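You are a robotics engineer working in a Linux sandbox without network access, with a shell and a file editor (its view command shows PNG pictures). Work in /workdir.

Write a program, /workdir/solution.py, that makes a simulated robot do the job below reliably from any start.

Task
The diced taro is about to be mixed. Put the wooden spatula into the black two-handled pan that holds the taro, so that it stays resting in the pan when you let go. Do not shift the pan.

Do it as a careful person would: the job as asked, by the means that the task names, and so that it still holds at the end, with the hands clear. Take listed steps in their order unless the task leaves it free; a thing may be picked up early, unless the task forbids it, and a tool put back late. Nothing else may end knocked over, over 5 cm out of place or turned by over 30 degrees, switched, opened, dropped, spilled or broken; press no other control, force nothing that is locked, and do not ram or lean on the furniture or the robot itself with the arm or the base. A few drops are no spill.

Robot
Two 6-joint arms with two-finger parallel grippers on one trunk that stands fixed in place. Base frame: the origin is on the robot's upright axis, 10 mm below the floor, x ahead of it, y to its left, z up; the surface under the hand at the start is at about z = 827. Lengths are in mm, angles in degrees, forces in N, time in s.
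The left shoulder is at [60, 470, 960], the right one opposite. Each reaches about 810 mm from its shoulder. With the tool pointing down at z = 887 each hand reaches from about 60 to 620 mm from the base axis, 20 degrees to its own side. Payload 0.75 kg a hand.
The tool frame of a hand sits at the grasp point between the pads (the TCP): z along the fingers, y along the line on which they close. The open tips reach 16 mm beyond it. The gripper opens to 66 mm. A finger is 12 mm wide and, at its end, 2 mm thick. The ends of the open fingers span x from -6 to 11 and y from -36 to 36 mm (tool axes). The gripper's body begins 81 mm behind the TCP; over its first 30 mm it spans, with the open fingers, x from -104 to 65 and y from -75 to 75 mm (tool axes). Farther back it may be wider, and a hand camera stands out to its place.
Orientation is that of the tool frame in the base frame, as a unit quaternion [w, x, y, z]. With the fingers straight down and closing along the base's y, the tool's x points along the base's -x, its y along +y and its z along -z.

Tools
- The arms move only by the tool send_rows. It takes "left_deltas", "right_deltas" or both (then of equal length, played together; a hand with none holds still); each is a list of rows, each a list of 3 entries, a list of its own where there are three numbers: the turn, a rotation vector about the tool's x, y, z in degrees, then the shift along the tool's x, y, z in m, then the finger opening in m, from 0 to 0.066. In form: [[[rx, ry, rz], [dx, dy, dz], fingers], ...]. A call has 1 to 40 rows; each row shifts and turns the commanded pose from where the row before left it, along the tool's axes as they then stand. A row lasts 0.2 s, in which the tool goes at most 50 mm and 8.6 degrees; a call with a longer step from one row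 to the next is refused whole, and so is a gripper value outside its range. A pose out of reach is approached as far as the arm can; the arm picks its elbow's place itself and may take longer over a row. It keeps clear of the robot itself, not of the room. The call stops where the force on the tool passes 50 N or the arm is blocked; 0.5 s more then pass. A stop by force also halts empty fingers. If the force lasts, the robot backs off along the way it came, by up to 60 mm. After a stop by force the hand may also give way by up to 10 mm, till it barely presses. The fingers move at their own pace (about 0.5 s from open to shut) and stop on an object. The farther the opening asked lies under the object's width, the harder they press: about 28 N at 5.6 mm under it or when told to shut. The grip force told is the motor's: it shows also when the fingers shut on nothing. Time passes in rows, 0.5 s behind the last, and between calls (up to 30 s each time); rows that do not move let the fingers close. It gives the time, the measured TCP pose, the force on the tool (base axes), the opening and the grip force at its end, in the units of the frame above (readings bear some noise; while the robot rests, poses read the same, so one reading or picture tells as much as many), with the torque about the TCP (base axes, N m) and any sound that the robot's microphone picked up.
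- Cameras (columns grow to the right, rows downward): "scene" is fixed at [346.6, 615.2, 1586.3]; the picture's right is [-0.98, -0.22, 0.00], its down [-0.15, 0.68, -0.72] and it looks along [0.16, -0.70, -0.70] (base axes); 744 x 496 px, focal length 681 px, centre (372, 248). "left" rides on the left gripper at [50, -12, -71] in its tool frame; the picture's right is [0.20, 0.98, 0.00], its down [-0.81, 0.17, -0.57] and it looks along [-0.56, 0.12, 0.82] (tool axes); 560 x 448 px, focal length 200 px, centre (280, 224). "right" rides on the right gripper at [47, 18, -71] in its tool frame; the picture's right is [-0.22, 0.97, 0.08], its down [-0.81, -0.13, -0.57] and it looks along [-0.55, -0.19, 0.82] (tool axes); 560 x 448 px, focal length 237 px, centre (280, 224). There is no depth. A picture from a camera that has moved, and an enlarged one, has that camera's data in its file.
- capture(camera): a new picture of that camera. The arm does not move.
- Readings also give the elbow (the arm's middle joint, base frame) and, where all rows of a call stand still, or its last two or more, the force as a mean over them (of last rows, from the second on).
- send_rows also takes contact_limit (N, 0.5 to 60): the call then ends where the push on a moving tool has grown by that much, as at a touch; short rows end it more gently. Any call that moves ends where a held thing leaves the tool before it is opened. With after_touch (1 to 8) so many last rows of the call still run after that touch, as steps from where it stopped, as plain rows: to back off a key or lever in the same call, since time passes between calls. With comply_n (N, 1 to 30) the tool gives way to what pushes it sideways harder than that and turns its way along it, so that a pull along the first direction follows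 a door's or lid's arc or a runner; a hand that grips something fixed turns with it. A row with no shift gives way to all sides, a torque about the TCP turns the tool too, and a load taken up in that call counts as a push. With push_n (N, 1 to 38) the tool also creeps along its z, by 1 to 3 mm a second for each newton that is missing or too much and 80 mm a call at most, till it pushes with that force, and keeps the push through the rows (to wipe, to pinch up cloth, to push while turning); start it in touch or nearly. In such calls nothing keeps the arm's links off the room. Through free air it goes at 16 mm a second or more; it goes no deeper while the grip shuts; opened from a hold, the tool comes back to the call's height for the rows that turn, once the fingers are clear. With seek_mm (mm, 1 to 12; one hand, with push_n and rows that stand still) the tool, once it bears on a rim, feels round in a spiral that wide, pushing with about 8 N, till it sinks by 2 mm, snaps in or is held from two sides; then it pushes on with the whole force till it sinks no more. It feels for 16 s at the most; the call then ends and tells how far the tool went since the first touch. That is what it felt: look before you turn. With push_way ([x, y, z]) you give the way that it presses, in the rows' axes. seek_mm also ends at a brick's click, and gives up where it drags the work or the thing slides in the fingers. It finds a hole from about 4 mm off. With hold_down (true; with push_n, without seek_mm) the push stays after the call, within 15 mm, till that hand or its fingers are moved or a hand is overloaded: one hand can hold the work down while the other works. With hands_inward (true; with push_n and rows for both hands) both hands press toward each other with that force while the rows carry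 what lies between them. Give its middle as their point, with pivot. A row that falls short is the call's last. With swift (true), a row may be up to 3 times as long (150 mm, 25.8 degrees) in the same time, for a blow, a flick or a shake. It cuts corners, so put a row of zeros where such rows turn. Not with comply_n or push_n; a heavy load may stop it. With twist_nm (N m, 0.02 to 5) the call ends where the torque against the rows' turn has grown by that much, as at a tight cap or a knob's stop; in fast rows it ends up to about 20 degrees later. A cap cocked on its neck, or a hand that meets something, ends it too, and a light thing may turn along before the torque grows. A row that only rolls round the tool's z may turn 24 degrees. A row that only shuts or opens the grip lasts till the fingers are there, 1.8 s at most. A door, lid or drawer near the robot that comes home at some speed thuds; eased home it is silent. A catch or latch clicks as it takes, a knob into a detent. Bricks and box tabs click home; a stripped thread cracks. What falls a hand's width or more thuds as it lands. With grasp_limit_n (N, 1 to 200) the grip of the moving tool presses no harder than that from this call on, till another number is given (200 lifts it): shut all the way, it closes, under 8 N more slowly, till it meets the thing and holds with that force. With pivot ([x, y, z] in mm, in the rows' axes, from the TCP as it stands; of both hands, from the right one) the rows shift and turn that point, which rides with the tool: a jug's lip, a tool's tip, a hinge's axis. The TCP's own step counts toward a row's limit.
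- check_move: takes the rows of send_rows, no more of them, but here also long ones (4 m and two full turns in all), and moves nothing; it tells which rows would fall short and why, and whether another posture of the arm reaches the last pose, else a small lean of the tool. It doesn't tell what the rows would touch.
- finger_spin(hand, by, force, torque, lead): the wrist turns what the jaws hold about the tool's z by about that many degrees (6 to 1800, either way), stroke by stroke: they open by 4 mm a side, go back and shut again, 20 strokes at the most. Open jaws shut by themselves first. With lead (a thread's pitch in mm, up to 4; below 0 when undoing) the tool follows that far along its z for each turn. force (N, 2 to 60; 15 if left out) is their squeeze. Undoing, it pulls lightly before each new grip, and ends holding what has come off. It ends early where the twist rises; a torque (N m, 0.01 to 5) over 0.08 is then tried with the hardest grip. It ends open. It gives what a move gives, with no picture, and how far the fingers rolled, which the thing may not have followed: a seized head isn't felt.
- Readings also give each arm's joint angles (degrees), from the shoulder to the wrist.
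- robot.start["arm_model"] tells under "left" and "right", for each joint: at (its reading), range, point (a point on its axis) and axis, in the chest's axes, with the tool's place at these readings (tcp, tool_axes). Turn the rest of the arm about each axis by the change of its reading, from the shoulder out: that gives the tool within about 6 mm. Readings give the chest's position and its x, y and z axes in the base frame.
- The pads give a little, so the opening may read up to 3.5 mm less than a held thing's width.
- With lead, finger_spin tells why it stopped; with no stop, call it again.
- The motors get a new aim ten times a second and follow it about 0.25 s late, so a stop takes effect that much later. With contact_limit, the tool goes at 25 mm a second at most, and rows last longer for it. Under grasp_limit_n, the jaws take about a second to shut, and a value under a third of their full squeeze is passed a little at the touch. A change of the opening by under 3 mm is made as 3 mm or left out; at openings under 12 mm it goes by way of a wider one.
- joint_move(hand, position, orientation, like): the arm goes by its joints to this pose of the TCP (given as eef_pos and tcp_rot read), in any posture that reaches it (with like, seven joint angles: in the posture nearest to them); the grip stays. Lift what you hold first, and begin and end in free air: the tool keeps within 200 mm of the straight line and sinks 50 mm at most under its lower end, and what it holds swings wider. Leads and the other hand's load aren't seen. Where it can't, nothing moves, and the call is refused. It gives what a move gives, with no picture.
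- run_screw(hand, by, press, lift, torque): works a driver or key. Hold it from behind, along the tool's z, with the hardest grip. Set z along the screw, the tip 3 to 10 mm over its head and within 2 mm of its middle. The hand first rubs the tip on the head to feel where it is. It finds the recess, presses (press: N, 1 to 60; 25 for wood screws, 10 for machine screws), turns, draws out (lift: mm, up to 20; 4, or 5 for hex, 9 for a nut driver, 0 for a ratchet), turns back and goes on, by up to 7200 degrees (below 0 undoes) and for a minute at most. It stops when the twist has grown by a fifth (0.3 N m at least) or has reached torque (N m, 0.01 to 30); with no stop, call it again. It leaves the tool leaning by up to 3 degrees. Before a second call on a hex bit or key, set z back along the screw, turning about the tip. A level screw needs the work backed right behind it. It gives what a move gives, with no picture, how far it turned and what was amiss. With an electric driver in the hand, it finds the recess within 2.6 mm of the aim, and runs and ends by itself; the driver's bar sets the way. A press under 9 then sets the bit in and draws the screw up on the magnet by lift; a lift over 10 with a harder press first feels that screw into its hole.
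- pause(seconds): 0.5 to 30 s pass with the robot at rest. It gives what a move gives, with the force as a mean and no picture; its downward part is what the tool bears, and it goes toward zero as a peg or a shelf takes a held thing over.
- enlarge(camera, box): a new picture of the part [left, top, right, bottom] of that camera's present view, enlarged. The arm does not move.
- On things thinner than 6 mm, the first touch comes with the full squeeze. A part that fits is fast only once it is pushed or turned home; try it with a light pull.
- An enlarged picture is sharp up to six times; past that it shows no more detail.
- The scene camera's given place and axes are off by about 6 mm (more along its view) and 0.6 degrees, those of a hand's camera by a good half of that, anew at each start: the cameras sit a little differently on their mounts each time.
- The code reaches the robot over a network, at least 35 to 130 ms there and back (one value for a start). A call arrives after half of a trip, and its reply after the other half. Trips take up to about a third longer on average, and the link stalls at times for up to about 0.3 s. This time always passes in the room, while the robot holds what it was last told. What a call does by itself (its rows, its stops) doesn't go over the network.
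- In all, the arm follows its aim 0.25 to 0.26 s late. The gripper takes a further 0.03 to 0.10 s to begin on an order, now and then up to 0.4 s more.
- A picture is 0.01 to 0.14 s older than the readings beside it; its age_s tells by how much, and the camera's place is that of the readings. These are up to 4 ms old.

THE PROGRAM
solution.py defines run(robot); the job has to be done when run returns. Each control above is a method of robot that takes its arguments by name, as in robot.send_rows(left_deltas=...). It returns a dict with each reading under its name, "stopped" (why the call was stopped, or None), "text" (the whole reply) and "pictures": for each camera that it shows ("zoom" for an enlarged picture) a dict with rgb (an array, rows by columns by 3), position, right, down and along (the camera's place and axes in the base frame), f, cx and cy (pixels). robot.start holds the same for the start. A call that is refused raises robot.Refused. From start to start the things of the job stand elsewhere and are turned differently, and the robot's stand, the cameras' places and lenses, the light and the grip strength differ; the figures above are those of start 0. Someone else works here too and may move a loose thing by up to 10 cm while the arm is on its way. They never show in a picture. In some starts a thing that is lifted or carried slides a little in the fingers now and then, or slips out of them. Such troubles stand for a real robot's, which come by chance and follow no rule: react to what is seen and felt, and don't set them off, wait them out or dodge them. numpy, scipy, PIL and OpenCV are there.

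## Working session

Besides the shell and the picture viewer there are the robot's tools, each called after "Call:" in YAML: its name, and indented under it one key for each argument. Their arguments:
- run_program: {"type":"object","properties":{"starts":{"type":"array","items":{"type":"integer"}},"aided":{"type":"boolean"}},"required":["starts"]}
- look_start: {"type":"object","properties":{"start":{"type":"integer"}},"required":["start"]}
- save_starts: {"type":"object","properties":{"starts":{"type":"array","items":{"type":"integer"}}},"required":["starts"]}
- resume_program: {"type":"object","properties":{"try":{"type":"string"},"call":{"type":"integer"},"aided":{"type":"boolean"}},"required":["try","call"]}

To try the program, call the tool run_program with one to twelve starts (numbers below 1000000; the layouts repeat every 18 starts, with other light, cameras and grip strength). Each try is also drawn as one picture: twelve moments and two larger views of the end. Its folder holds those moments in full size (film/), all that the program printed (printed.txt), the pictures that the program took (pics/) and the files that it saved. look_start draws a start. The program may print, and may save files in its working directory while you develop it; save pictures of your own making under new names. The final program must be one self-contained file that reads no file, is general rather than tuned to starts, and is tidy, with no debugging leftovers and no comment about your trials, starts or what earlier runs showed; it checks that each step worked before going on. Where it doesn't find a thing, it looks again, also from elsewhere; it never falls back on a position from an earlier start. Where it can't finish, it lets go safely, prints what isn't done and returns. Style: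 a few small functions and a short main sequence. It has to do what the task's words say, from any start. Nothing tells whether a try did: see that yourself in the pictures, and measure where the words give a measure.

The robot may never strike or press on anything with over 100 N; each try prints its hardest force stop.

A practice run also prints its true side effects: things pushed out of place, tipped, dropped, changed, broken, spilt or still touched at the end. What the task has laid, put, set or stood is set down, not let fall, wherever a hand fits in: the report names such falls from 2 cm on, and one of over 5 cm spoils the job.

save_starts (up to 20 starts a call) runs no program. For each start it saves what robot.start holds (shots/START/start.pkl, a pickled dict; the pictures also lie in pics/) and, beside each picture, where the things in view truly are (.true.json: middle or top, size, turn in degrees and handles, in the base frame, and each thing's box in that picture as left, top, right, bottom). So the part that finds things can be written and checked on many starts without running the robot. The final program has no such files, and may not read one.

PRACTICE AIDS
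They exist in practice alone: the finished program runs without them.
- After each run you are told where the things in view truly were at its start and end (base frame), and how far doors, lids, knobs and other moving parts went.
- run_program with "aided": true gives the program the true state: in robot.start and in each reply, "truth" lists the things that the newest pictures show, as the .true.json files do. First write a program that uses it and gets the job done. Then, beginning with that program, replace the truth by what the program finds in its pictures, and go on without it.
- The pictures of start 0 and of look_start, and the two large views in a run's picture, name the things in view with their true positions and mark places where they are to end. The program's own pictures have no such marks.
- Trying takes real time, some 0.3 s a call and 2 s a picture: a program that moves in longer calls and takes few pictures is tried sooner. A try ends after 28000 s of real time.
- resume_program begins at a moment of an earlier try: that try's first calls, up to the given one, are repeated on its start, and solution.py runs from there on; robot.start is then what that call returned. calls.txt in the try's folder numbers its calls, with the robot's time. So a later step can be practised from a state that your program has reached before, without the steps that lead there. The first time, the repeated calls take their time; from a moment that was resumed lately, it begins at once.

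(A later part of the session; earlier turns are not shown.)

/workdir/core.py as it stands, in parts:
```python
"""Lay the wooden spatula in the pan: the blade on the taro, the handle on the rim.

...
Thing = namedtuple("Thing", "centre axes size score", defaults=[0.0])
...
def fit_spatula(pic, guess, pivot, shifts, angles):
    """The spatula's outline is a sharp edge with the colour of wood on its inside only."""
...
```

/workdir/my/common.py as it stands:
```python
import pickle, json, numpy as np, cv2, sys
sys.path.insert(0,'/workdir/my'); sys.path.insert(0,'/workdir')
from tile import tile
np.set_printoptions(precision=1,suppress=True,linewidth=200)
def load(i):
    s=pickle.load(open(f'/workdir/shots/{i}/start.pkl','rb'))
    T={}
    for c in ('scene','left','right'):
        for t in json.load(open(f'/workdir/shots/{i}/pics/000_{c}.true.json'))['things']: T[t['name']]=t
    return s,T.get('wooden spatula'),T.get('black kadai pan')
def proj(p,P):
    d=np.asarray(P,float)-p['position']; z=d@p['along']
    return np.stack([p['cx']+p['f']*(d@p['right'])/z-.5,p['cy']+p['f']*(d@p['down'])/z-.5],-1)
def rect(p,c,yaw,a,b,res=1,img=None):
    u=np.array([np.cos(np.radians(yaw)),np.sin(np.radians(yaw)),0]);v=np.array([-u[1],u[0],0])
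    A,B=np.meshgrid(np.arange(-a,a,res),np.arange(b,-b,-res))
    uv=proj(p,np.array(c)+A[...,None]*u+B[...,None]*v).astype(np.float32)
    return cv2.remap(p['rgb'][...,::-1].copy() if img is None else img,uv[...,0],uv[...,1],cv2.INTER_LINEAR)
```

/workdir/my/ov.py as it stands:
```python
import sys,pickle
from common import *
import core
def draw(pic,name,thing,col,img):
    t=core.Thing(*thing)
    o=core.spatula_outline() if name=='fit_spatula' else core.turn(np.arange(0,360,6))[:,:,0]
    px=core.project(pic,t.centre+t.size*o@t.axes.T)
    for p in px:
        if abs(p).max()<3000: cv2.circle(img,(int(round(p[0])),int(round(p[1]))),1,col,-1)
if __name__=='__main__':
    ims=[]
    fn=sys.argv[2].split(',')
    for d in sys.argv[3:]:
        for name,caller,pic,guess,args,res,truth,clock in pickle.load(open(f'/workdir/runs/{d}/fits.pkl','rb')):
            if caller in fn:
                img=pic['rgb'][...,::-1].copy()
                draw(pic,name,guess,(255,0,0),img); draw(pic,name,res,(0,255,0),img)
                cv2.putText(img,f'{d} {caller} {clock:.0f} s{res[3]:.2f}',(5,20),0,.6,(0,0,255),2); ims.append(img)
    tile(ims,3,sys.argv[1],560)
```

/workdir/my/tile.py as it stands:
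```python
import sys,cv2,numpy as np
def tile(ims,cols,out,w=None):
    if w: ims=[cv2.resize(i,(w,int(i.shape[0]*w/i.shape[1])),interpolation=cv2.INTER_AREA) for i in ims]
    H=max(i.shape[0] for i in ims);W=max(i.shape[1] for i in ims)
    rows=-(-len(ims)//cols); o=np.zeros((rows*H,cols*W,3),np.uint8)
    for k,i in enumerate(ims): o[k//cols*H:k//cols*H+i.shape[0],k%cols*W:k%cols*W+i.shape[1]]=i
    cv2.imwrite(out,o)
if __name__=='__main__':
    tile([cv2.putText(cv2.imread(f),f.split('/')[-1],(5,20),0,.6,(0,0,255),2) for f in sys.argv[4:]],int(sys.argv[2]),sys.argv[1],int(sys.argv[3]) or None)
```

View /workdir/runs/010_start9/film.png

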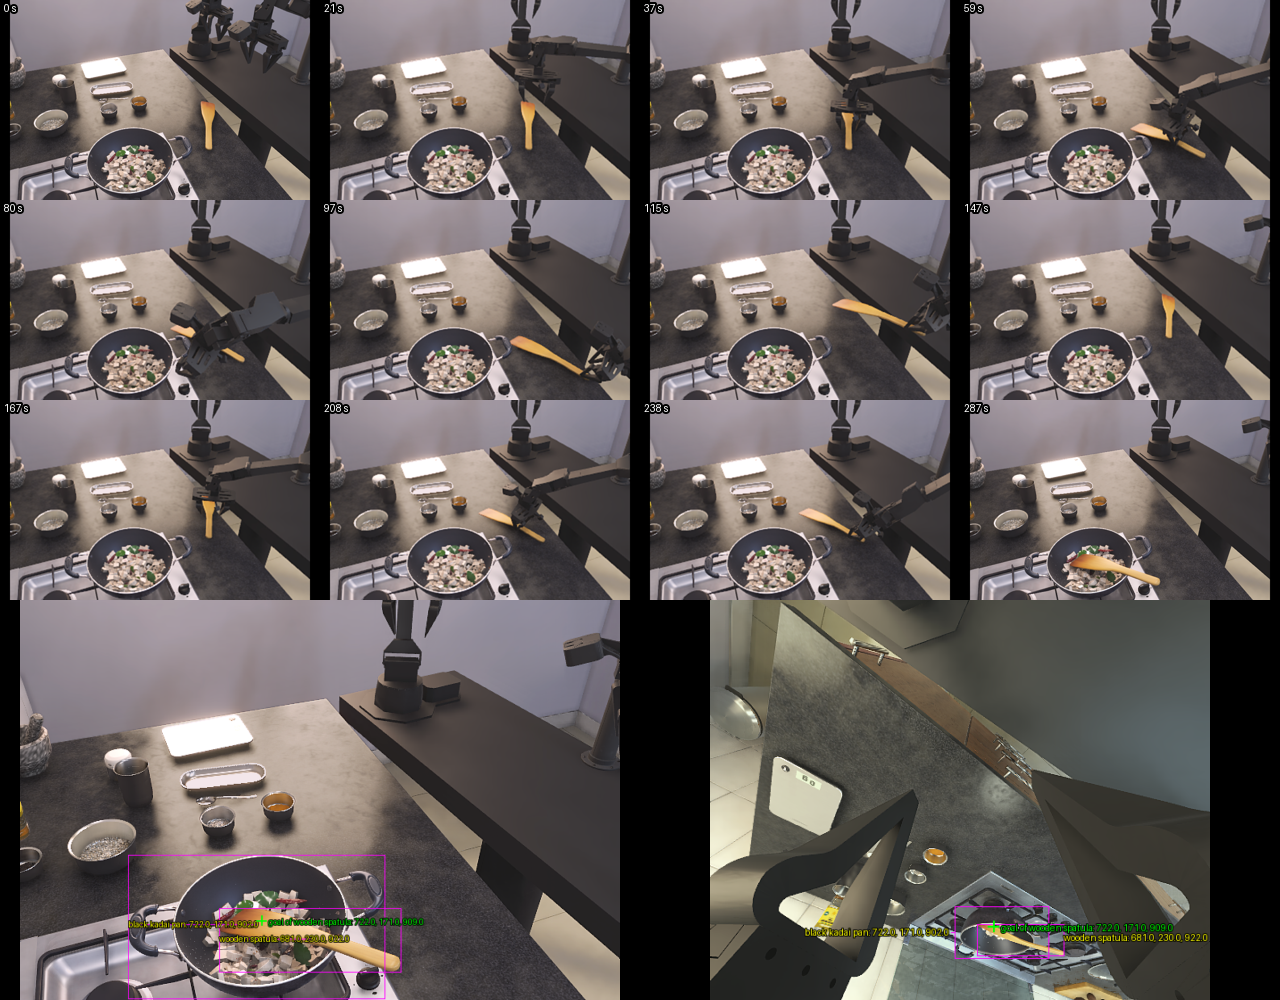

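```bash
cd /workdir && cat > my/lay.py <<'EOF'
import sys,re
n=int(sys.argv[1])
for d in sys.argv[2:]:
    L=open(d+'/log.txt').read().split('\n'); print(d)
    for i,l in enumerate(L):
        if 'measure_pan ->' in l: mp=l
        if 'lay_in_pan' in l:
            print('  ',mp[23:125])
            for k in L[max(0,i-60):i]:
                if 'fit_rim' in k or 'see_held' in k: print('  ',k.split('|')[0])
            for k in L[i-n:i]: print('  ',re.sub(r'j \[.*?\]','',k)[:150])
EOF
python3 my/lay.py 11 runs/010_start{1,2,4,6,7}
```

```text
runs/010_start1
   <[655.9 162.7 953.8] ypr[174.   0.   0.] L125 s0.00>, left, -46.00, rv[0.  0.9 0. ], pic) | S[ 350 -10
    125.2 see_held -> <[-79.5   4.5  43.4] ypr[178.1 -23.3 179.4] L294 s0.00> 
    129.0    fit_rim <[654.6 162.1 952.9] ypr[ 0.   1.1 -0.1] L125 s0.39>
    129.0 see_held -> <[-78.    1.2  46.7] ypr[-179.4  -27.6  179.1] L294 s0.00> 
    130.9 see_held -> <[-76.3   1.   47.1] ypr[-179.6  -27.3 -179.7] L294 s0.00> 
    138.8    . l 1 [545.6 273.2 982. ] F [ 3.9 -1.5  6.8] w 21.8  S[609 210 945] y-44.0 t17 f894.0 P[661 160 919] y-89.0 t0  
    139.6    . l 1 [546.  272.9 981.3] F [ 2.  -1.4  6.9] w 21.8  S[609 210 945] y-44.0 t16 f894.0 P[661 160 919] y-89.0 t0  
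    140.4    . l 1 [545.4 273.2 977.9] F [ 2.5 -1.4  6.4] w 21.8  S[609 210 943] y-44.0 t16 f895.0 P[661 160 919] y-89.0 t0  
    141.2    . l 1 [545.8 273.  977.6] F [ 2.2 -1.9  6. ] w 21.8  S[609 209 943] y-44.0 t15 f895.0 P[661 160 919] y-89.0 t0  
    142.1    . l 1 [545.4 273.1 975. ] F [ 2.2 -0.9  6.6] w 21.8  S[609 209 941] y-44.0 t15 f895.0 P[661 160 919] y-89.0 t0  
    142.9    . l 1 [545.7 273.  973.2] F [2.3 0.  6.3] w 21.8  S[610 209 940] y-44.0 t14 f895.0 P[661 160 919] y-89.0 t0  
    143.7    . l 1 [546.2 272.7 971.1] F [ 2.2 -0.8  7.1] w 21.8  S[610 209 939] y-44.0 t14 f895.0 P[661 160 919] y-89.0 t0  
    144.5    . l 1 [546.9 272.7 970.6] F [ 1.6 -1.3  8.1] w 21.8  S[611 208 939] y-44.0 t13 f896.0 P[661 160 919] y-89.0 t0  
    145.3    . l 1 [546.8 272.7 970.2] F [ 2.8 -1.4  9.1] w 21.8  S[611 208 940] y-44.0 t13 f898.0 P[661 160 919] y-89.0 t0  
    146.9    . l 2 [547.2 272.9 969.7] F [-1.7  0.8  0.1] w 37.8  S[611 209 939] y-45.0 t13 f897.0 P[661 160 919] y-89.0 t0  
    148.9    . l 7 [ 540.1  277.  1027.4] F [-6.6  1.  -8.7] w 37.8  S[611 209 939] y-45.0 t13 f897.0 P[661 160 919] y-89.0 t0  
runs/010_start2
   <[707.8 183.9 947.3] ypr[169.   0.   0.] L125 s0.00>, left, -51.00, rv[0.6 1.3 0. ], pic) | S[402  21 
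    118.0 see_held -> <[-68.2   7.2  58.3] ypr[ 177.8  -33.8 -179. ] L294 s0.00> 
    121.7    fit_rim <[704.5 185.2 944.3] ypr[0.  1.3 1.2] L125 s0.44>
    121.7 see_held -> <[-67.6   7.3  60.5] ypr[ 177.7  -34.  -174.6] L294 s0.00> 
    123.7 see_held -> <[-67.1   3.   57.2] ypr[179.5 -35.2 179.5] L294 s0.00> 
    129.5    . l 1 [604.7 306.  978.7] F [32.3 -7.5  5.5] w 21.6  S[662 236 950] y-50.0 t13 f909.0 P[711 182 918] y-94.0 t0  
    130.3    . l 1 [605.  306.3 977.4] F [30.8 -7.   5.4] w 21.6  S[662 236 949] y-50.0 t13 f908.0 P[711 182 918] y-94.0 t0  
    131.2    . l 1 [604.7 306.3 974.6] F [31.7 -7.1  5.1] w 21.6  S[662 237 946] y-50.0 t13 f905.0 P[711 182 918] y-94.0 t0  
    132.0    . l 1 [605.  306.2 973.8] F [30.9 -7.   5.8] w 21.6  S[662 237 945] y-50.0 t13 f904.0 P[711 182 918] y-94.0 t0  
    132.8    . l 1 [605.  306.4 972. ] F [30.3 -6.   4.9] w 21.6  S[662 237 943] y-50.0 t13 f902.0 P[711 182 918] y-94.0 t0  
    133.6    . l 1 [604.8 306.5 969.7] F [30.5 -7.   4.6] w 21.6  S[662 237 941] y-50.0 t13 f900.0 P[711 182 918] y-94.0 t0  
    134.5    . l 1 [604.5 306.6 968.4] F [31.7 -6.4  5.1] w 21.6  S[662 237 940] y-50.0 t13 f899.0 P[711 182 918] y-94.0 t0  
    135.3    . l 1 [605.4 306.2 968.4] F [29.7 -7.1  3.9] w 21.6  S[662 237 940] y-50.0 t13 f899.0 P[711 182 918] y-94.0 t0  
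    136.1    . l 1 [605.6 306.1 968.2] F [29.3 -7.1  7.3] w 21.6  S[663 237 940] y-50.0 t12 f900.0 P[711 182 918] y-94.0 t0  
    137.3    . l 2 [605.6 306.1 968.2] F [23.  -4.6  3.3] w 37.7  S[662 237 939] y-50.0 t14 f895.0 P[711 182 918] y-94.0 t0  
    139.3    . l 7 [ 594.9  315.9 1034.9] F [ -2.   -0.4 -10.3] w 37.7  S[662 237 939] y-50.0 t14 f895.0 P[711 182 918] y-94.0 t0  
runs/010_start4
   <[690.  177.4 943.1] ypr[179.   0.   0.] L125 s0.00>, left, -41.00, rv[ 1.8 -2.   0. ], pic) | S[397 -
    121.7 see_held -> <[-79.9   0.9  43.8] ypr[-178.8  -22.6 -176.4] L294 s0.00> 
    125.4    fit_rim <[693.7 179.  943.7] ypr[-0.  -1.9  1.5] L125 s0.38>
    125.4 see_held -> <[-79.5   1.5  45. ] ypr[-179.5  -22.7 -179.5] L294 s0.00> 
    127.4 see_held -> <[-73.4   2.4  52. ] ypr[-179.9  -31.1  178.5] L294 s0.00> 
    131.1    . l 1 [567.6 279.7 980.4] F [23.7 -9.   3.6] w 21.6  S[636 228 945] y-39.0 t15 f898.0 P[693 181 909] y-84.0 t0  
    131.9    . l 1 [568.  279.9 978.8] F [22.4 -8.7  2.3] w 21.6  S[637 227 944] y-38.0 t15 f897.0 P[693 181 909] y-84.0 t0  
    132.8    . l 1 [567.9 279.9 977.2] F [22.2 -8.3  3.8] w 21.6  S[637 228 942] y-38.0 t15 f896.0 P[693 181 909] y-84.0 t0  
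    133.6    . l 1 [567.8 280.  975.7] F [21.4 -8.9  2.9] w 21.6  S[637 228 941] y-38.0 t15 f894.0 P[693 181 909] y-84.0 t0  
    134.5    . l 1 [567.7 279.9 973.6] F [21.3 -8.4  2.9] w 21.6  S[637 228 939] y-38.0 t15 f892.0 P[693 181 909] y-84.0 t0  
    135.5    . l 1 [567.7 280.  971.8] F [21.  -8.7  3. ] w 21.6  S[637 228 937] y-38.0 t15 f890.0 P[693 181 909] y-84.0 t0  
    136.3    . l 1 [567.2 280.1 968.3] F [21.9 -8.6  3. ] w 21.6  S[636 228 934] y-38.0 t15 f887.0 P[693 181 909] y-84.0 t0  
    137.2    . l 1 [567.8 280.1 968.6] F [18.5 -8.1  3.6] w 21.6  S[637 228 934] y-38.0 t15 f888.0 P[693 181 909] y-84.0 t0  
    138.0    . l 1 [568.1 280.2 967.7] F [18.4 -6.7  3.1] w 21.6  S[637 228 933] y-38.0 t15 f887.0 P[693 181 909] y-84.0 t0  
    139.2    . l 2 [568.  280.2 964.8] F [22.6 -9.1  3. ] w 37.4  S[655 237 926] y-25.0 t160 f866.0 P[693 181 909] y-84.0 t0  
    141.3    . l 7 [ 555.7  286.1 1038.4] F [ 0.7 -0.8 -8.2] w 37.4  S[655 237 926] y-25.0 t160 f866.0 P[693 181 909] y-84.0 t0  
runs/010_start6
   <[707.3 173.5 910.4] ypr[165.   0.   0.] L118 s0.00>, left, -55.00, rv[0.8 1.9 0. ], pic) | S[411  20 
     62.7    fit_rim <[701.  195.7 901.2] ypr[-0.   0.7 -0.1] L122 s0.52>
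     62.7    fit_rim <[808.8 606.9 892. ] ypr[ 0.   1.  -0.8] L122 s0.07>
     62.7    fit_rim <[171.5 398.9 903.4] ypr[ 0.  -0.   0.4] L122 s0.07>
     67.1    fit_rim <[704.2 167.9 899. ] ypr[0.2 1.9 0.8] L122 s0.61>
     68.8    fit_rim <[703.4 175.2 906.2] ypr[0.3 1.9 0.8] L118 s0.64>
     89.2    . l 1 [371.8  98.7 829.8] F [-4.9  7.3  5.7] w 52.0  S[411  20 813] y-63.0 t0 f805.0 P[711 177 879] y-96.0 t0  
     90.1    . l 1 [371.4  98.5 827.5] F [-6.5  7.1  6.1] w 52.0  S[411  20 813] y-63.0 t0 f805.0 P[711 177 879] y-96.0 t0  
     90.9    . l 1 [371.5  98.3 826.3] F [-6.1  7.2  5.6] w 52.0  S[411  20 813] y-63.0 t0 f805.0 P[711 177 879] y-96.0 t0  
     91.7    . l 1 [372.   97.8 825.1] F [-3.6  5.7  6.6] w 52.0  S[411  20 813] y-63.0 t0 f805.0 P[711 177 879] y-96.0 t0  
     92.5    . l 1 [372.1  97.6 825.1] F [-6.   9.6  9.6] w 52.1  S[411  20 813] y-63.0 t0 f805.0 P[711 177 879] y-96.0 t0  
     93.3    . l 1 [372.5  96.9 825.4] F [-6.1 10.1 11.5] w 52.1  S[411  20 813] y-63.0 t0 f805.0 P[711 177 879] y-96.0 t0  
     94.1    . l 1 [372.5  97.4 824.9] F [-8.1  8.6  7.4] w 52.1  S[411  20 813] y-63.0 t0 f805.0 P[711 177 879] y-96.0 t0  
     95.3    . l 2 [370.5  95.9 824.7] F [-8.9  5.5  7.1] w 20.6  S[410  19 813] y-62.0 t0 f805.0 P[711 177 879] y-96.0 t0  
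     96.9    . l 5 [367.9 101.7 849.9] F [-1.1  1.6 -9.6] w 21.8  S[405  22 829] y-63.0 t7 f804.0 P[711 177 879] y-96.0 t0  
     96.9 pick_up -> None | S[405  22 829] y-63.0 t7 f804.0 P[711 177 879] y-96.0 t0 cpu0.9
     98.2    . l 5 [367.7 101.5 858.4] F [-6.   4.3  1.5] w 0.0  S[405  23 813] y-63.0 t0 f805.0 P[711 177 879] y-96.0 t0 stopped in row 1 (left hand): t
   <[707.5 173.  910. ] ypr[165.   0.   0.] L118 s0.00>, left, -55.00, rv[0.9 1.8 0. ], pic) | S[405  23 
    137.3 see_held -> <[-64.3   7.   61.3] ypr[ 176.7  -36.1 -178.1] L278 s0.00> 
    140.9    fit_rim <[703.8 173.9 907. ] ypr[0.  1.9 0.6] L118 s0.45>
    140.9 see_held -> <[-62.4   1.9  57.7] ypr[ 179.7  -37.5 -178.3] L278 s0.00> 
    142.8 see_held -> <[-62.9   2.6  57.7] ypr[ 179.3  -37.1 -179. ] L278 s0.00> 
    150.8    . l 1 [619.4 295.  938.1] F [ 8.  -2.   6.2] w 20.5  S[668 229 904] y-52.0 t17 f856.0 P[711 177 879] y-96.0 t0  
    151.6    . l 1 [619.7 294.8 937.1] F [ 7.4 -1.4  7.9] w 20.5  S[668 229 903] y-52.0 t16 f855.0 P[711 177 879] y-96.0 t0  
    152.4    . l 1 [620.  294.8 936.4] F [ 7.4 -0.9  7.3] w 20.5  S[669 229 903] y-52.0 t16 f855.0 P[711 177 879] y-96.0 t0  
    153.2    . l 1 [619.7 294.4 934.5] F [ 7.3 -1.6  7.6] w 20.6  S[669 228 902] y-52.0 t16 f855.0 P[711 177 879] y-96.0 t0  
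    154.0    . l 1 [619.6 294.7 932.7] F [ 8.  -1.5  8.9] w 20.6  S[668 228 900] y-52.0 t15 f855.0 P[711 177 879] y-96.0 t0  
    154.8    . l 1 [619.4 294.7 930.2] F [ 3.1 -1.1  7. ] w 20.6  S[668 228 899] y-52.0 t15 f855.0 P[711 177 879] y-96.0 t0  
    155.6    . l 1 [619.6 294.4 928.5] F [ 7.1 -1.6  7.7] w 20.6  S[669 228 898] y-52.0 t14 f855.0 P[711 177 879] y-96.0 t0  
    156.4    . l 1 [620.5 293.9 927.8] F [12.8 -3.2  9.9] w 20.5  S[670 227 898] y-52.0 t14 f856.0 P[711 177 879] y-96.0 t0  
    157.2    . l 1 [620.7 293.8 927.6] F [11.9 -2.2 10.2] w 20.5  S[670 227 898] y-52.0 t14 f857.0 P[711 177 879] y-96.0 t0  
    158.4    . l 2 [620.4 295.1 921.9] F [-1.2  0.4  2.8] w 37.4  S[670 227 898] y-52.0 t14 f857.0 P[711 177 879] y-96.0 t0  
    160.4    . l 7 [610.9 307.2 970. ] F [ -4.   -0.7 -10. ] w 37.4  S[669 227 898] y-52.0 t14 f857.0 P[711 177 879] y-96.0 t0  
runs/010_start7
   <[730.4 166.9 943.5] ypr[171.   0.   0.] L125 s0.00>, left, -49.00, rv[-0.6 -2.5  0. ], pic) | S[428 1
    119.2 see_held -> <[-64.   -1.7  67. ] ypr[-177.8  -40.7 -177.9] L294 s0.00> 
    122.1    fit_rim <[734.3 167.9 946.7] ypr[ 0.  -2.4 -0.2] L125 s0.51>
    122.1 see_held -> <[-63.2  -0.6  68.4] ypr[-177.7  -40.5 -178.1] L294 s0.00> 
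    123.9 see_held -> <[-62.8  -0.2  66.7] ypr[-177.9  -40.7 -178.9] L294 s0.00> 
    123.9 see_held -> <[-62.8  -0.2  66.7] ypr[-177.9  -40.7 -178.9] L294 s0.00> | S[681 217 978] y-51.0 t18 f924.0 P[724 160 907] y-91.0 t0 cpu0.1
    125.2    . l 3 [626.5 284.1 981.6] F [18.7 -3.8  5.9] w 21.9  S[682 217 937] y-52.0 t18 f882.0 P[724 160 907] y-91.0 t0  
    125.9    . l 1 [624.8 284.5 976.4] F [29.3 -6.4  4.7] w 21.9  S[680 216 934] y-52.0 t17 f883.0 P[724 160 907] y-91.0 t0  
    126.7    . l 1 [623.3 286.3 985.2] F [29.3 -7.1  4.5] w 21.9  S[680 218 944] y-51.0 t16 f895.0 P[724 160 907] y-91.0 t0  
    127.5    . l 1 [622.7 286.5 983. ] F [29.  -7.7  3.7] w 21.9  S[680 218 941] y-51.0 t16 f892.0 P[724 160 907] y-91.0 t0  
    128.2    . l 1 [621.9 286.9 981.7] F [29.  -8.7  3.8] w 21.9  S[679 219 940] y-51.0 t16 f891.0 P[724 160 907] y-91.0 t0  
    129.0    . l 1 [621.9 286.9 978.8] F [28.1 -6.3  3.3] w 21.9  S[679 219 937] y-51.0 t16 f888.0 P[724 160 907] y-91.0 t0  
    129.8    . l 1 [622.4 286.7 978.9] F [25.5 -6.6  3.5] w 21.9  S[679 218 938] y-51.0 t16 f889.0 P[724 160 907] y-91.0 t0  
    130.5    . l 1 [623.1 286.6 978.2] F [25.6 -6.5  3. ] w 21.9  S[680 218 937] y-51.0 t16 f889.0 P[724 160 907] y-91.0 t0  
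    131.7    . l 2 [622.5 286.4 977.2] F [22.9 -5.7  1.8] w 37.9  S[680 218 928] y-53.0 t14 f885.0 P[724 160 907] y-91.0 t0  
    133.6    . l 7 [ 606.5  302.5 1047.8] F [-0.9 -0.3 -9.3] w 37.9  S[680 218 928] y-53.0 t14 f885.0 P[724 160 907] y-91.0 t0  
```

```bash
cd /workdir && grep -B10 -A1 'RAISED' runs/010_start6/log.txt | cut -c1-170; python3 my/lay.py 0 runs/010_start{3,8,9}
```

```text
  90.1    . l 1 [371.4  98.5 827.5] F [-6.5  7.1  6.1] w 52.0 j [ 23 115  65  14 -81] S[411  20 813] y-63.0 t0 f805.0 P[711 177 879] y-96.0 t0  
  90.9    . l 1 [371.5  98.3 826.3] F [-6.1  7.2  5.6] w 52.0 j [ 23 115  66  14 -82] S[411  20 813] y-63.0 t0 f805.0 P[711 177 879] y-96.0 t0  
  91.7    . l 1 [372.   97.8 825.1] F [-3.6  5.7  6.6] w 52.0 j [ 23 115  68  13 -85] S[411  20 813] y-63.0 t0 f805.0 P[711 177 879] y-96.0 t0  
  92.5    . l 1 [372.1  97.6 825.1] F [-6.   9.6  9.6] w 52.1 j [ 23 115  68  13 -85] S[411  20 813] y-63.0 t0 f805.0 P[711 177 879] y-96.0 t0  
  93.3    . l 1 [372.5  96.9 825.4] F [-6.1 10.1 11.5] w 52.1 j [ 23 115  70  13 -87] S[411  20 813] y-63.0 t0 f805.0 P[711 177 879] y-96.0 t0  
  94.1    . l 1 [372.5  97.4 824.9] F [-8.1  8.6  7.4] w 52.1 j [ 23 115  68  13 -84] S[411  20 813] y-63.0 t0 f805.0 P[711 177 879] y-96.0 t0  
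  95.3    . l 2 [370.5  95.9 824.7] F [-8.9  5.5  7.1] w 20.6 j [ 23 115  67  13 -84] S[410  19 813] y-62.0 t0 f805.0 P[711 177 879] y-96.0 t0  
  96.9    . l 5 [367.9 101.7 849.9] F [-1.1  1.6 -9.6] w 21.8 j [ 19 114  44  17 -60] S[405  22 829] y-63.0 t7 f804.0 P[711 177 879] y-96.0 t0  
  96.9 pick_up -> None | S[405  22 829] y-63.0 t7 f804.0 P[711 177 879] y-96.0 t0 cpu0.9
  98.2    . l 5 [367.7 101.5 858.4] F [-6.   4.3  1.5] w 0.0 j [ 18 114  41  18 -57] S[405  23 813] y-63.0 t0 f805.0 P[711 177 879] y-96.0 t0 stopped in row 1 (left hand)
  98.2 lay_in_pan RAISED the spatula slipped out of the fingers
 100.2    . l 7 [ 349.1  122.5 1055.8] F [-0.1 -0.7 -9.8] w 0.0 j [ -1  99  16  51 -27] S[405  23 813] y-63.0 t0 f805.0 P[711 177 879] y-96.0 t0  
runs/010_start3
   <[630.7 199.6 923. ] ypr[177.   0.   0.] L119 s0.00>, left, -43.00, rv[0.4 0.3 0. ], pic) | S[363  23 
     41.1 see_held -> <[-64.4   9.4  51.8] ypr[175.1 -35.3 177.4] L280 s0.00> 
     43.7    fit_rim <[631.3 201.1 922.6] ypr[0.  0.2 0. ] L119 s0.46>
     43.7 see_held -> <[-65.5  11.5  54.2] ypr[175.2 -34.5 178.7] L280 s0.00> 
     45.6 see_held -> <[-74.5   1.1  39.2] ypr[-178.3  -23.5 -178.1] L280 s0.00> 
runs/010_start8
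   <[638.2 120.2 943.5] ypr[175.   0.   0.] L126 s0.00>, left, -45.00, rv[-0.3 -1.   0. ], pic) | S[ 329 
    109.5 see_held -> <[-79.8   1.9  46. ] ypr[178.9 -23.1 179.1] L296 s0.00> 
    113.2    fit_rim <[637.3 117.9 943.7] ypr[ 0.  -0.6 -0.6] L126 s0.28>
    113.2 see_held -> <[-77.6   1.9  48.6] ypr[ 178.7  -23.9 -176.1] L296 s0.00> 
    114.9 see_held -> <[-78.9   1.4  47. ] ypr[ 178.9  -22.7 -178.9] L296 s0.00> 
runs/010_start9
   <[724.  179.9 935. ] ypr[166.   0.   0.] L124 s0.00>, left, -54.00, rv[-1.7  1.5  0. ], pic) | S[422  
    248.4 see_held -> <[-63.3   1.7  64.3] ypr[179.  -38.6 178.2] L290 s0.00> 
    251.8    fit_rim <[721.3 177.3 936.8] ypr[-0.   1.3 -1.8] L124 s0.36>
    251.8 see_held -> <[-61.4   1.2  65.4] ypr[179.5 -38.1 178.5] L290 s0.00> 
    253.8 see_held -> <[-63.4   0.7  63.7] ypr[179.3 -39.1 179.3] L290 s0.00> 
```

```bash
cd /workdir && awk '$1>112 && $1<142' runs/010_start4/log.txt | cut -c1-180; ls runs/010_start4/film runs/010_start4/pics | grep png | tr '\n' ' '; cd my; python3 ov.py /tmp/a.png see_held,lies_in_pan 010_start4
```

```text
 112.7    . l 1 [367.   33.8 851.5] F [ 0.7 -0.1  6. ] w 51.8 j [ 29  93  14  34 -28] S[397 -53 840] y-69.0 t0 f832.0 P[693 181 909] y-84.0 t0  
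 113.5    . l 1 [367.2  33.5 850. ] F [ 1.5 -2.   6.6] w 51.8 j [ 29  93  14  34 -28] S[397 -53 840] y-69.0 t0 f832.0 P[693 181 909] y-84.0 t0  
 114.4    . l 1 [367.5  33.4 849.4] F [ 1.6 -0.8 10.7] w 51.8 j [ 29  93  14  34 -29] S[397 -53 840] y-69.0 t0 f832.0 P[693 181 909] y-84.0 t0  
 115.3    . l 1 [367.6  33.4 849.4] F [ 1.1 -0.5 11.8] w 51.8 j [ 29  93  14  34 -29] S[397 -53 840] y-69.0 t0 f832.0 P[693 181 909] y-84.0 t0  
 116.1    . l 1 [367.8  33.4 849.3] F [ 0.8  2.  15.1] w 51.5 j [ 29  93  14  33 -29] S[397 -53 840] y-69.0 t0 f832.0 P[693 181 909] y-84.0 t0  
 117.0    . l 1 [367.8  33.4 849.3] F [-1.5  4.7 11.7] w 51.5 j [ 29  93  14  33 -29] S[397 -53 840] y-69.0 t0 f832.0 P[693 181 909] y-84.0 t0  
 118.2    . l 2 [368.8  32.9 848.5] F [1.3 2.2 9.7] w 22.0 j [ 29  93  15  33 -30] S[401 -53 840] y-70.0 t0 f832.0 P[693 181 909] y-84.0 t0  
 119.9    . l 5 [362.1  39.2 863.9] F [ 0.2  0.9 -9.6] w 22.0 j [ 28  91  12  39 -27] S[395 -46 854] y-70.0 t1 f844.0 P[693 181 909] y-84.0 t0  
 119.9 pick_up -> None | S[395 -46 854] y-70.0 t1 f844.0 P[693 181 909] y-84.0 t0 cpu1.1
 121.7    . l 6 [ 360.4   37.9 1043.7] F [-0.2 -0.6 -8.5] w 21.6 j [ 18  70   8  69 -20] S[ 392  -45 1034] y-70.0 t1 f1025.0 P[693 181 909] y-84.0 t0  
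 121.7    fit_spatula <[ 390.3  -47.7 1034.5] ypr[-72.3  -0.3   3.1] L294 s0.52>
 121.7 see_held -> <[-79.9   0.9  43.8] ypr[-178.8  -22.6 -176.4] L294 s0.00> | S[ 392  -45 1035] y-71.0 t1 f1025.0 P[693 181 909] y-84.0 t0 cpu0.1
 124.6    . l 10 [ 564.2  287.  1059.2] F [-19.2   5.1  -8.7] w 21.6 j [ 20  65  12  72 -25] S[ 636  229 1050] y-39.0 t2 f1038.0 P[693 181 909] y-84.0 t0  
 125.4    . l 1 [ 567.5  286.9 1043.9] F [-17.4   5.5  -5.5] w 21.6 j [ 22  65  10  72 -24] S[ 639  230 1032] y-39.0 t1 f1021.0 P[693 181 909] y-84.0 t0  
 125.4    fit_rim <[693.7 179.  943.7] ypr[-0.  -1.9  1.5] L125 s0.38>
 125.4    fit_spatula <[ 638.3  230.2 1033.3] ypr[-39.9  -0.2  -0.9] L294 s0.51>
 125.4 see_held -> <[-79.5   1.5  45. ] ypr[-179.5  -22.7 -179.5] L294 s0.00> | S[ 640  230 1031] y-39.0 t1 f1019.0 P[693 181 909] y-84.0 t0 cpu0.1
 127.4    . l 3 [ 572.3  277.1 1020.8] F [-25.5  10.1 -11.9] w 21.6 j [ 37  42   0  93 -19] S[635 230 970] y-38.0 t26 f899.0 P[693 181 909] y-84.0 t0  
 127.4    fit_spatula <[635.2 229.4 977.5] ypr[-39.3  24.6   1.1] L294 s0.55>
 127.4 see_held -> <[-73.4   2.4  52. ] ypr[-179.9  -31.1  178.5] L294 s0.00> | S[635 230 970] y-38.0 t26 f898.0 P[693 181 909] y-84.0 t0 cpu0.1
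 129.1    . l 4 [569.6 277.9 968.2] F [22.9 -8.6  4.8] w 21.6 j [ 30  64   1  72 -22] S[637 226 930] y-39.0 t17 f879.0 P[693 181 909] y-84.0 t0  
 130.2    . l 2 [567.3 279.7 980.6] F [23.7 -9.8  3. ] w 21.6 j [ 27  66   1  70 -22] S[636 228 945] y-39.0 t15 f898.0 P[693 181 909] y-84.0 t0  
 131.1    . l 1 [567.6 279.7 980.4] F [23.7 -9.   3.6] w 21.6 j [ 27  66   1  70 -22] S[636 228 945] y-39.0 t15 f898.0 P[693 181 909] y-84.0 t0  
 131.9    . l 1 [568.  279.9 978.8] F [22.4 -8.7  2.3] w 21.6 j [ 27  67   1  70 -22] S[637 227 944] y-38.0 t15 f897.0 P[693 181 909] y-84.0 t0  
 132.8    . l 1 [567.9 279.9 977.2] F [22.2 -8.3  3.8] w 21.6 j [ 27  67   1  69 -22] S[637 228 942] y-38.0 t15 f896.0 P[693 181 909] y-84.0 t0  
 133.6    . l 1 [567.8 280.  975.7] F [21.4 -8.9  2.9] w 21.6 j [ 27  67   1  69 -22] S[637 228 941] y-38.0 t15 f894.0 P[693 181 909] y-84.0 t0  
 134.5    . l 1 [567.7 279.9 973.6] F [21.3 -8.4  2.9] w 21.6 j [ 27  68   1  69 -22] S[637 228 939] y-38.0 t15 f892.0 P[693 181 909] y-84.0 t0  
 135.5    . l 1 [567.7 280.  971.8] F [21.  -8.7  3. ] w 21.6 j [ 27  68   1  68 -22] S[637 228 937] y-38.0 t15 f890.0 P[693 181 909] y-84.0 t0  
 136.3    . l 1 [567.2 280.1 968.3] F [21.9 -8.6  3. ] w 21.6 j [ 27  69   1  68 -22] S[636 228 934] y-38.0 t15 f887.0 P[693 181 909] y-84.0 t0  
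 137.2    . l 1 [567.8 280.1 968.6] F [18.5 -8.1  3.6] w 21.6 j [ 27  69   1  68 -22] S[637 228 934] y-38.0 t15 f888.0 P[693 181 909] y-84.0 t0  
 138.0    . l 1 [568.1 280.2 967.7] F [18.4 -6.7  3.1] w 21.6 j [ 27  69   1  67 -22] S[637 228 933] y-38.0 t15 f887.0 P[693 181 909] y-84.0 t0  
 139.2    . l 2 [568.  280.2 964.8] F [22.6 -9.1  3. ] w 37.4 j [ 27  70   1  67 -22] S[655 237 926] y-25.0 t160 f866.0 P[693 181 909] y-84.0 t0  
 141.3    . l 7 [ 555.7  286.1 1038.4] F [ 0.7 -0.8 -8.2] w 37.4 j [ 24  61   1  79 -22] S[655 237 926] y-25.0 t160 f866.0 P[693 181 909] y-84.0 t0  
 141.3 lay_in_pan -> None | S[655 237 926] y-25.0 t160 f866.0 P[693 181 909] y-84.0 t0 cpu0.7
00_0s.png 01_16s.png 02_27s.png 03_44s.png 04_58s.png 05_73s.png 06_86s.png 07_97s.png 08_108s.png 09_127s.png 10_144s.png 11_155s.png 000_left.png 000_right.png 000_scene.png 003_scene.png 005_left.png 009_left.png 011_scene.png 014_right.png 018_right.png 021_right.png 089_scene.png 091_left.png 095_left.png 097_scene.png 100_left.png 102_left.png 105_left.png 127_left.png 130_left.png 131_left.png 134_left.png 151_scene.png 153_left.png 156_left.png 
```

View /workdir/runs/010_start4/film.png

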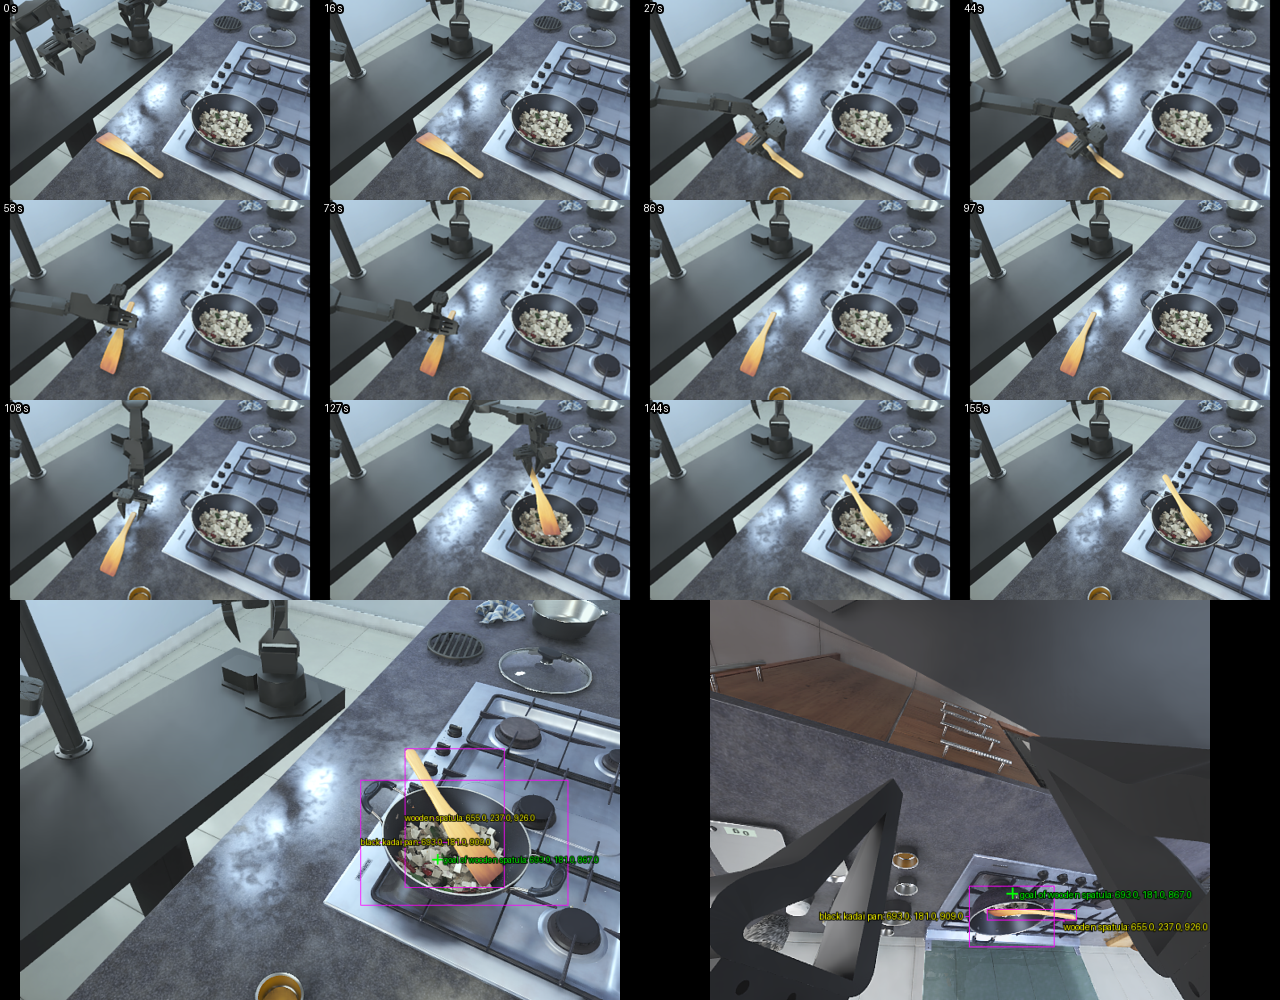

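```bash
cd /workdir/my && cat > t10.py <<'EOF'
from common import *
import core,glob
from ov import draw
from scipy.spatial.transform import Rotation
ims=[]
for d in sorted(glob.glob('/workdir/runs/'+sys.argv[1])):
    F=pickle.load(open(f'{d}/fits.pkl','rb'))
    for name,caller,pic,guess,args,res,truth,clock in F:
        if caller=='measure_pan' and name=='fit_rim': n=res[1][:,2]
        if caller=='see_held':
            g=core.Thing(*guess); S=truth['wooden spatula']; out=''
            for lim in (((45,8,8),(8,35,10)),((45,7,6),(2.5,35,4))):
                r=core.fit_spatula(pic,g,args[0],*lim)
                out+=' | s%.2f tilt err %5.1f shift %s ypr %s'%(r.score,-np.degrees(np.arcsin(r.axes[:,0]@n))-S['tilt'],(r.centre-args[0])@r.axes-(g.centre-args[0])@g.axes,Rotation.from_matrix(g.axes.T@r.axes).as_euler('ZYX',degrees=True))
            print(d[-8:],clock,out)
            img=pic['rgb'][...,::-1].copy(); draw(pic,name,r,(0,255,0),img)
            cv2.putText(img,f'{d[-7:]} {clock:.0f} s{r.score:.2f}',(185,70),0,.5,(0,0,255),2); ims.append(img[50:350,180:440])
tile(ims,6,'/tmp/a.png',260)
EOF
python3 t10.py '010*'
```

```text
0_start1 125.2  | s0.53 tilt err  -0.9 shift [-5.1  1.9  1.3] ypr [ 1.7 -1.7 -1.4] | s0.52 tilt err  -1.0 shift [-5.   2.1  1. ] ypr [ 1.6 -1.8 -0.9]
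0_start1 129.0  | s0.50 tilt err   0.4 shift [-5.4  1.9  4. ] ypr [-0.5  2.6 -0.6] | s0.49 tilt err   0.3 shift [-5.2  1.9  3.6] ypr [-0.5  2.5 -0.1]
0_start1 130.9  | s0.60 tilt err   0.2 shift [-6.6  1.5  2.4] ypr [-0.3  2.3  0.4] | s0.60 tilt err   0.2 shift [-6.5  1.5  2.4] ypr [-0.3  2.3  0.4]
0_start2 118.0  | s0.50 tilt err  -0.9 shift [-8.1  4.5 -1.8] ypr [ 1.8 -0.2 -0.3] | s0.50 tilt err  -0.6 shift [-9.4  3.6 -0.5] ypr [ 0.6  0.1 -0.4]
0_start2 121.7  | s0.46 tilt err  -1.4 shift [-7.4  4.2 -4.1] ypr [1.9 0.  4.1] | s0.44 tilt err  -1.1 shift [-8.5  3.2 -1.1] ypr [ 0.9  0.3 -0.6]
0_start2 123.7  | s0.58 tilt err  -0.2 shift [-9.8  2.4  0.4] ypr [ 0.4  1.2 -0.7] | s0.58 tilt err  -0.3 shift [-9.6  2.4  0.2] ypr [ 0.4  1.1 -0.7]
0_start3 41.1  | s0.45 tilt err  10.6 shift [-10.3   3.7   3.9] ypr [ 4.1 10.4 -4.8] | s0.41 tilt err  -1.0 shift [-5.6  3.5  3. ] ypr [-0.8 -1.3  1.2]
0_start3 43.7  | s0.39 tilt err -16.0 shift [-7.9  6.   1.5] ypr [ 4.   9.6 -3.3] | s0.36 tilt err -26.5 shift [-4.9  4.8  2.7] ypr [-0.6 -1.4  0.3]
0_start3 45.6  | s0.44 tilt err  -1.4 shift [-7.4  3.5  3.2] ypr [-1.6 -1.5  2.6] | s0.43 tilt err  -1.2 shift [-7.4  3.9  2.8] ypr [-1.  -1.3  1.1]
0_start4 121.7  | s0.52 tilt err  -2.4 shift [-4.9  2.6 -0.2] ypr [-1.1 -2.4  4.1] | s0.50 tilt err  -2.4 shift [-5.   2.6  0.2] ypr [-1.1 -2.4  2.7]
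0_start4 125.4  | s0.51 tilt err  -0.8 shift [-4.8  2.2 -1.3] ypr [-0.5 -2.3  0.8] | s0.51 tilt err  -0.2 shift [-4.6  1.8  0.7] ypr [-0.5 -1.7  0.2]
0_start4 127.4  | s0.55 tilt err  -1.0 shift [-7.1  2.5  2.4] ypr [-0.1  6.1 -1.5] | s0.55 tilt err  -1.0 shift [-7.   2.5  2.2] ypr [ 0.   6.1 -1. ]
0_start6 137.3  | s0.49 tilt err  -2.8 shift [-4.4  3.2 -3.3] ypr [ 2.6 -0.9 -0.1] | s0.48 tilt err  -2.2 shift [-6.5  1.9 -0.9] ypr [ 0.6 -0.3 -0.7]
0_start6 140.9  | s0.46 tilt err  -0.6 shift [-8.2  1.7  0.5] ypr [0.2 0.5 1.6] | s0.46 tilt err  -0.7 shift [-8.3  1.7  0.5] ypr [0.2 0.3 0.7]
0_start6 142.8  | s0.59 tilt err   0.2 shift [-7.8  1.8  0.2] ypr [0.6 0.1 0.6] | s0.59 tilt err   0.1 shift [-7.5  1.9  0. ] ypr [ 0.5 -0.   0.5]
0_start7 119.2  | s0.41 tilt err  -0.1 shift [-6.   0.8 -1.3] ypr [-1.7  0.7  3.5] | s0.40 tilt err  -0.1 shift [-7.1  0.4  0.3] ypr [-1.4  0.7  0.3]
0_start7 122.1  | s0.45 tilt err  -2.3 shift [-5.8  1.8 -3.3] ypr [-1.7  0.5  3.3] | s0.43 tilt err  -2.0 shift [-7.2  1.6 -1.4] ypr [-1.1  0.8  0.4]
0_start7 123.9  | s0.60 tilt err  -1.1 shift [-7.2  2.1 -1.9] ypr [-1.6  0.7  2.4] | s0.58 tilt err  -1.2 shift [-7.4  2.  -1.7] ypr [-1.5  0.7  1.9]
0_start8 109.5  | s0.60 tilt err   0.1 shift [-4.6  0.4 -1.4] ypr [ 1.  -1.9 -1.3] | s0.59 tilt err   0.1 shift [-4.4  0.4 -1.8] ypr [ 0.9 -1.9 -0.2]
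0_start8 113.2  | s0.56 tilt err  -0.4 shift [-5.6 -0.1 -3.5] ypr [ 1.2 -1.1  3.4] | s0.54 tilt err  -0.6 shift [-5.3  0.3 -3.7] ypr [ 1.  -1.3  1.6]
0_start8 114.9  | s0.68 tilt err  -0.4 shift [-5.1 -0.1 -3.2] ypr [ 1.  -2.3  0.6] | s0.67 tilt err  -0.4 shift [-5.2 -0.1 -2.9] ypr [ 0.9 -2.2  0.5]
0_start9 248.4  | s0.58 tilt err   0.2 shift [-7.3  0.7 -2.7] ypr [ 0.8 -1.4 -2.4] | s0.57 tilt err   0.2 shift [-7.4  0.6 -2.5] ypr [ 0.8 -1.5 -1.7]
0_start9 251.8  | s0.57 tilt err  -1.5 shift [-8.1  0.8 -5.4] ypr [ 0.4 -1.9 -1.8] | s0.56 tilt err  -1.4 shift [-8.5  0.5 -4.4] ypr [ 0.5 -1.7  0.1]
0_start9 253.8  | s0.75 tilt err  -0.2 shift [-7.5 -0.  -1.5] ypr [ 0.5 -0.9 -1.1] | s0.74 tilt err  -0.0 shift [-9.8 -0.1 -0.6] ypr [ 0.4 -0.7 -0.9]
```

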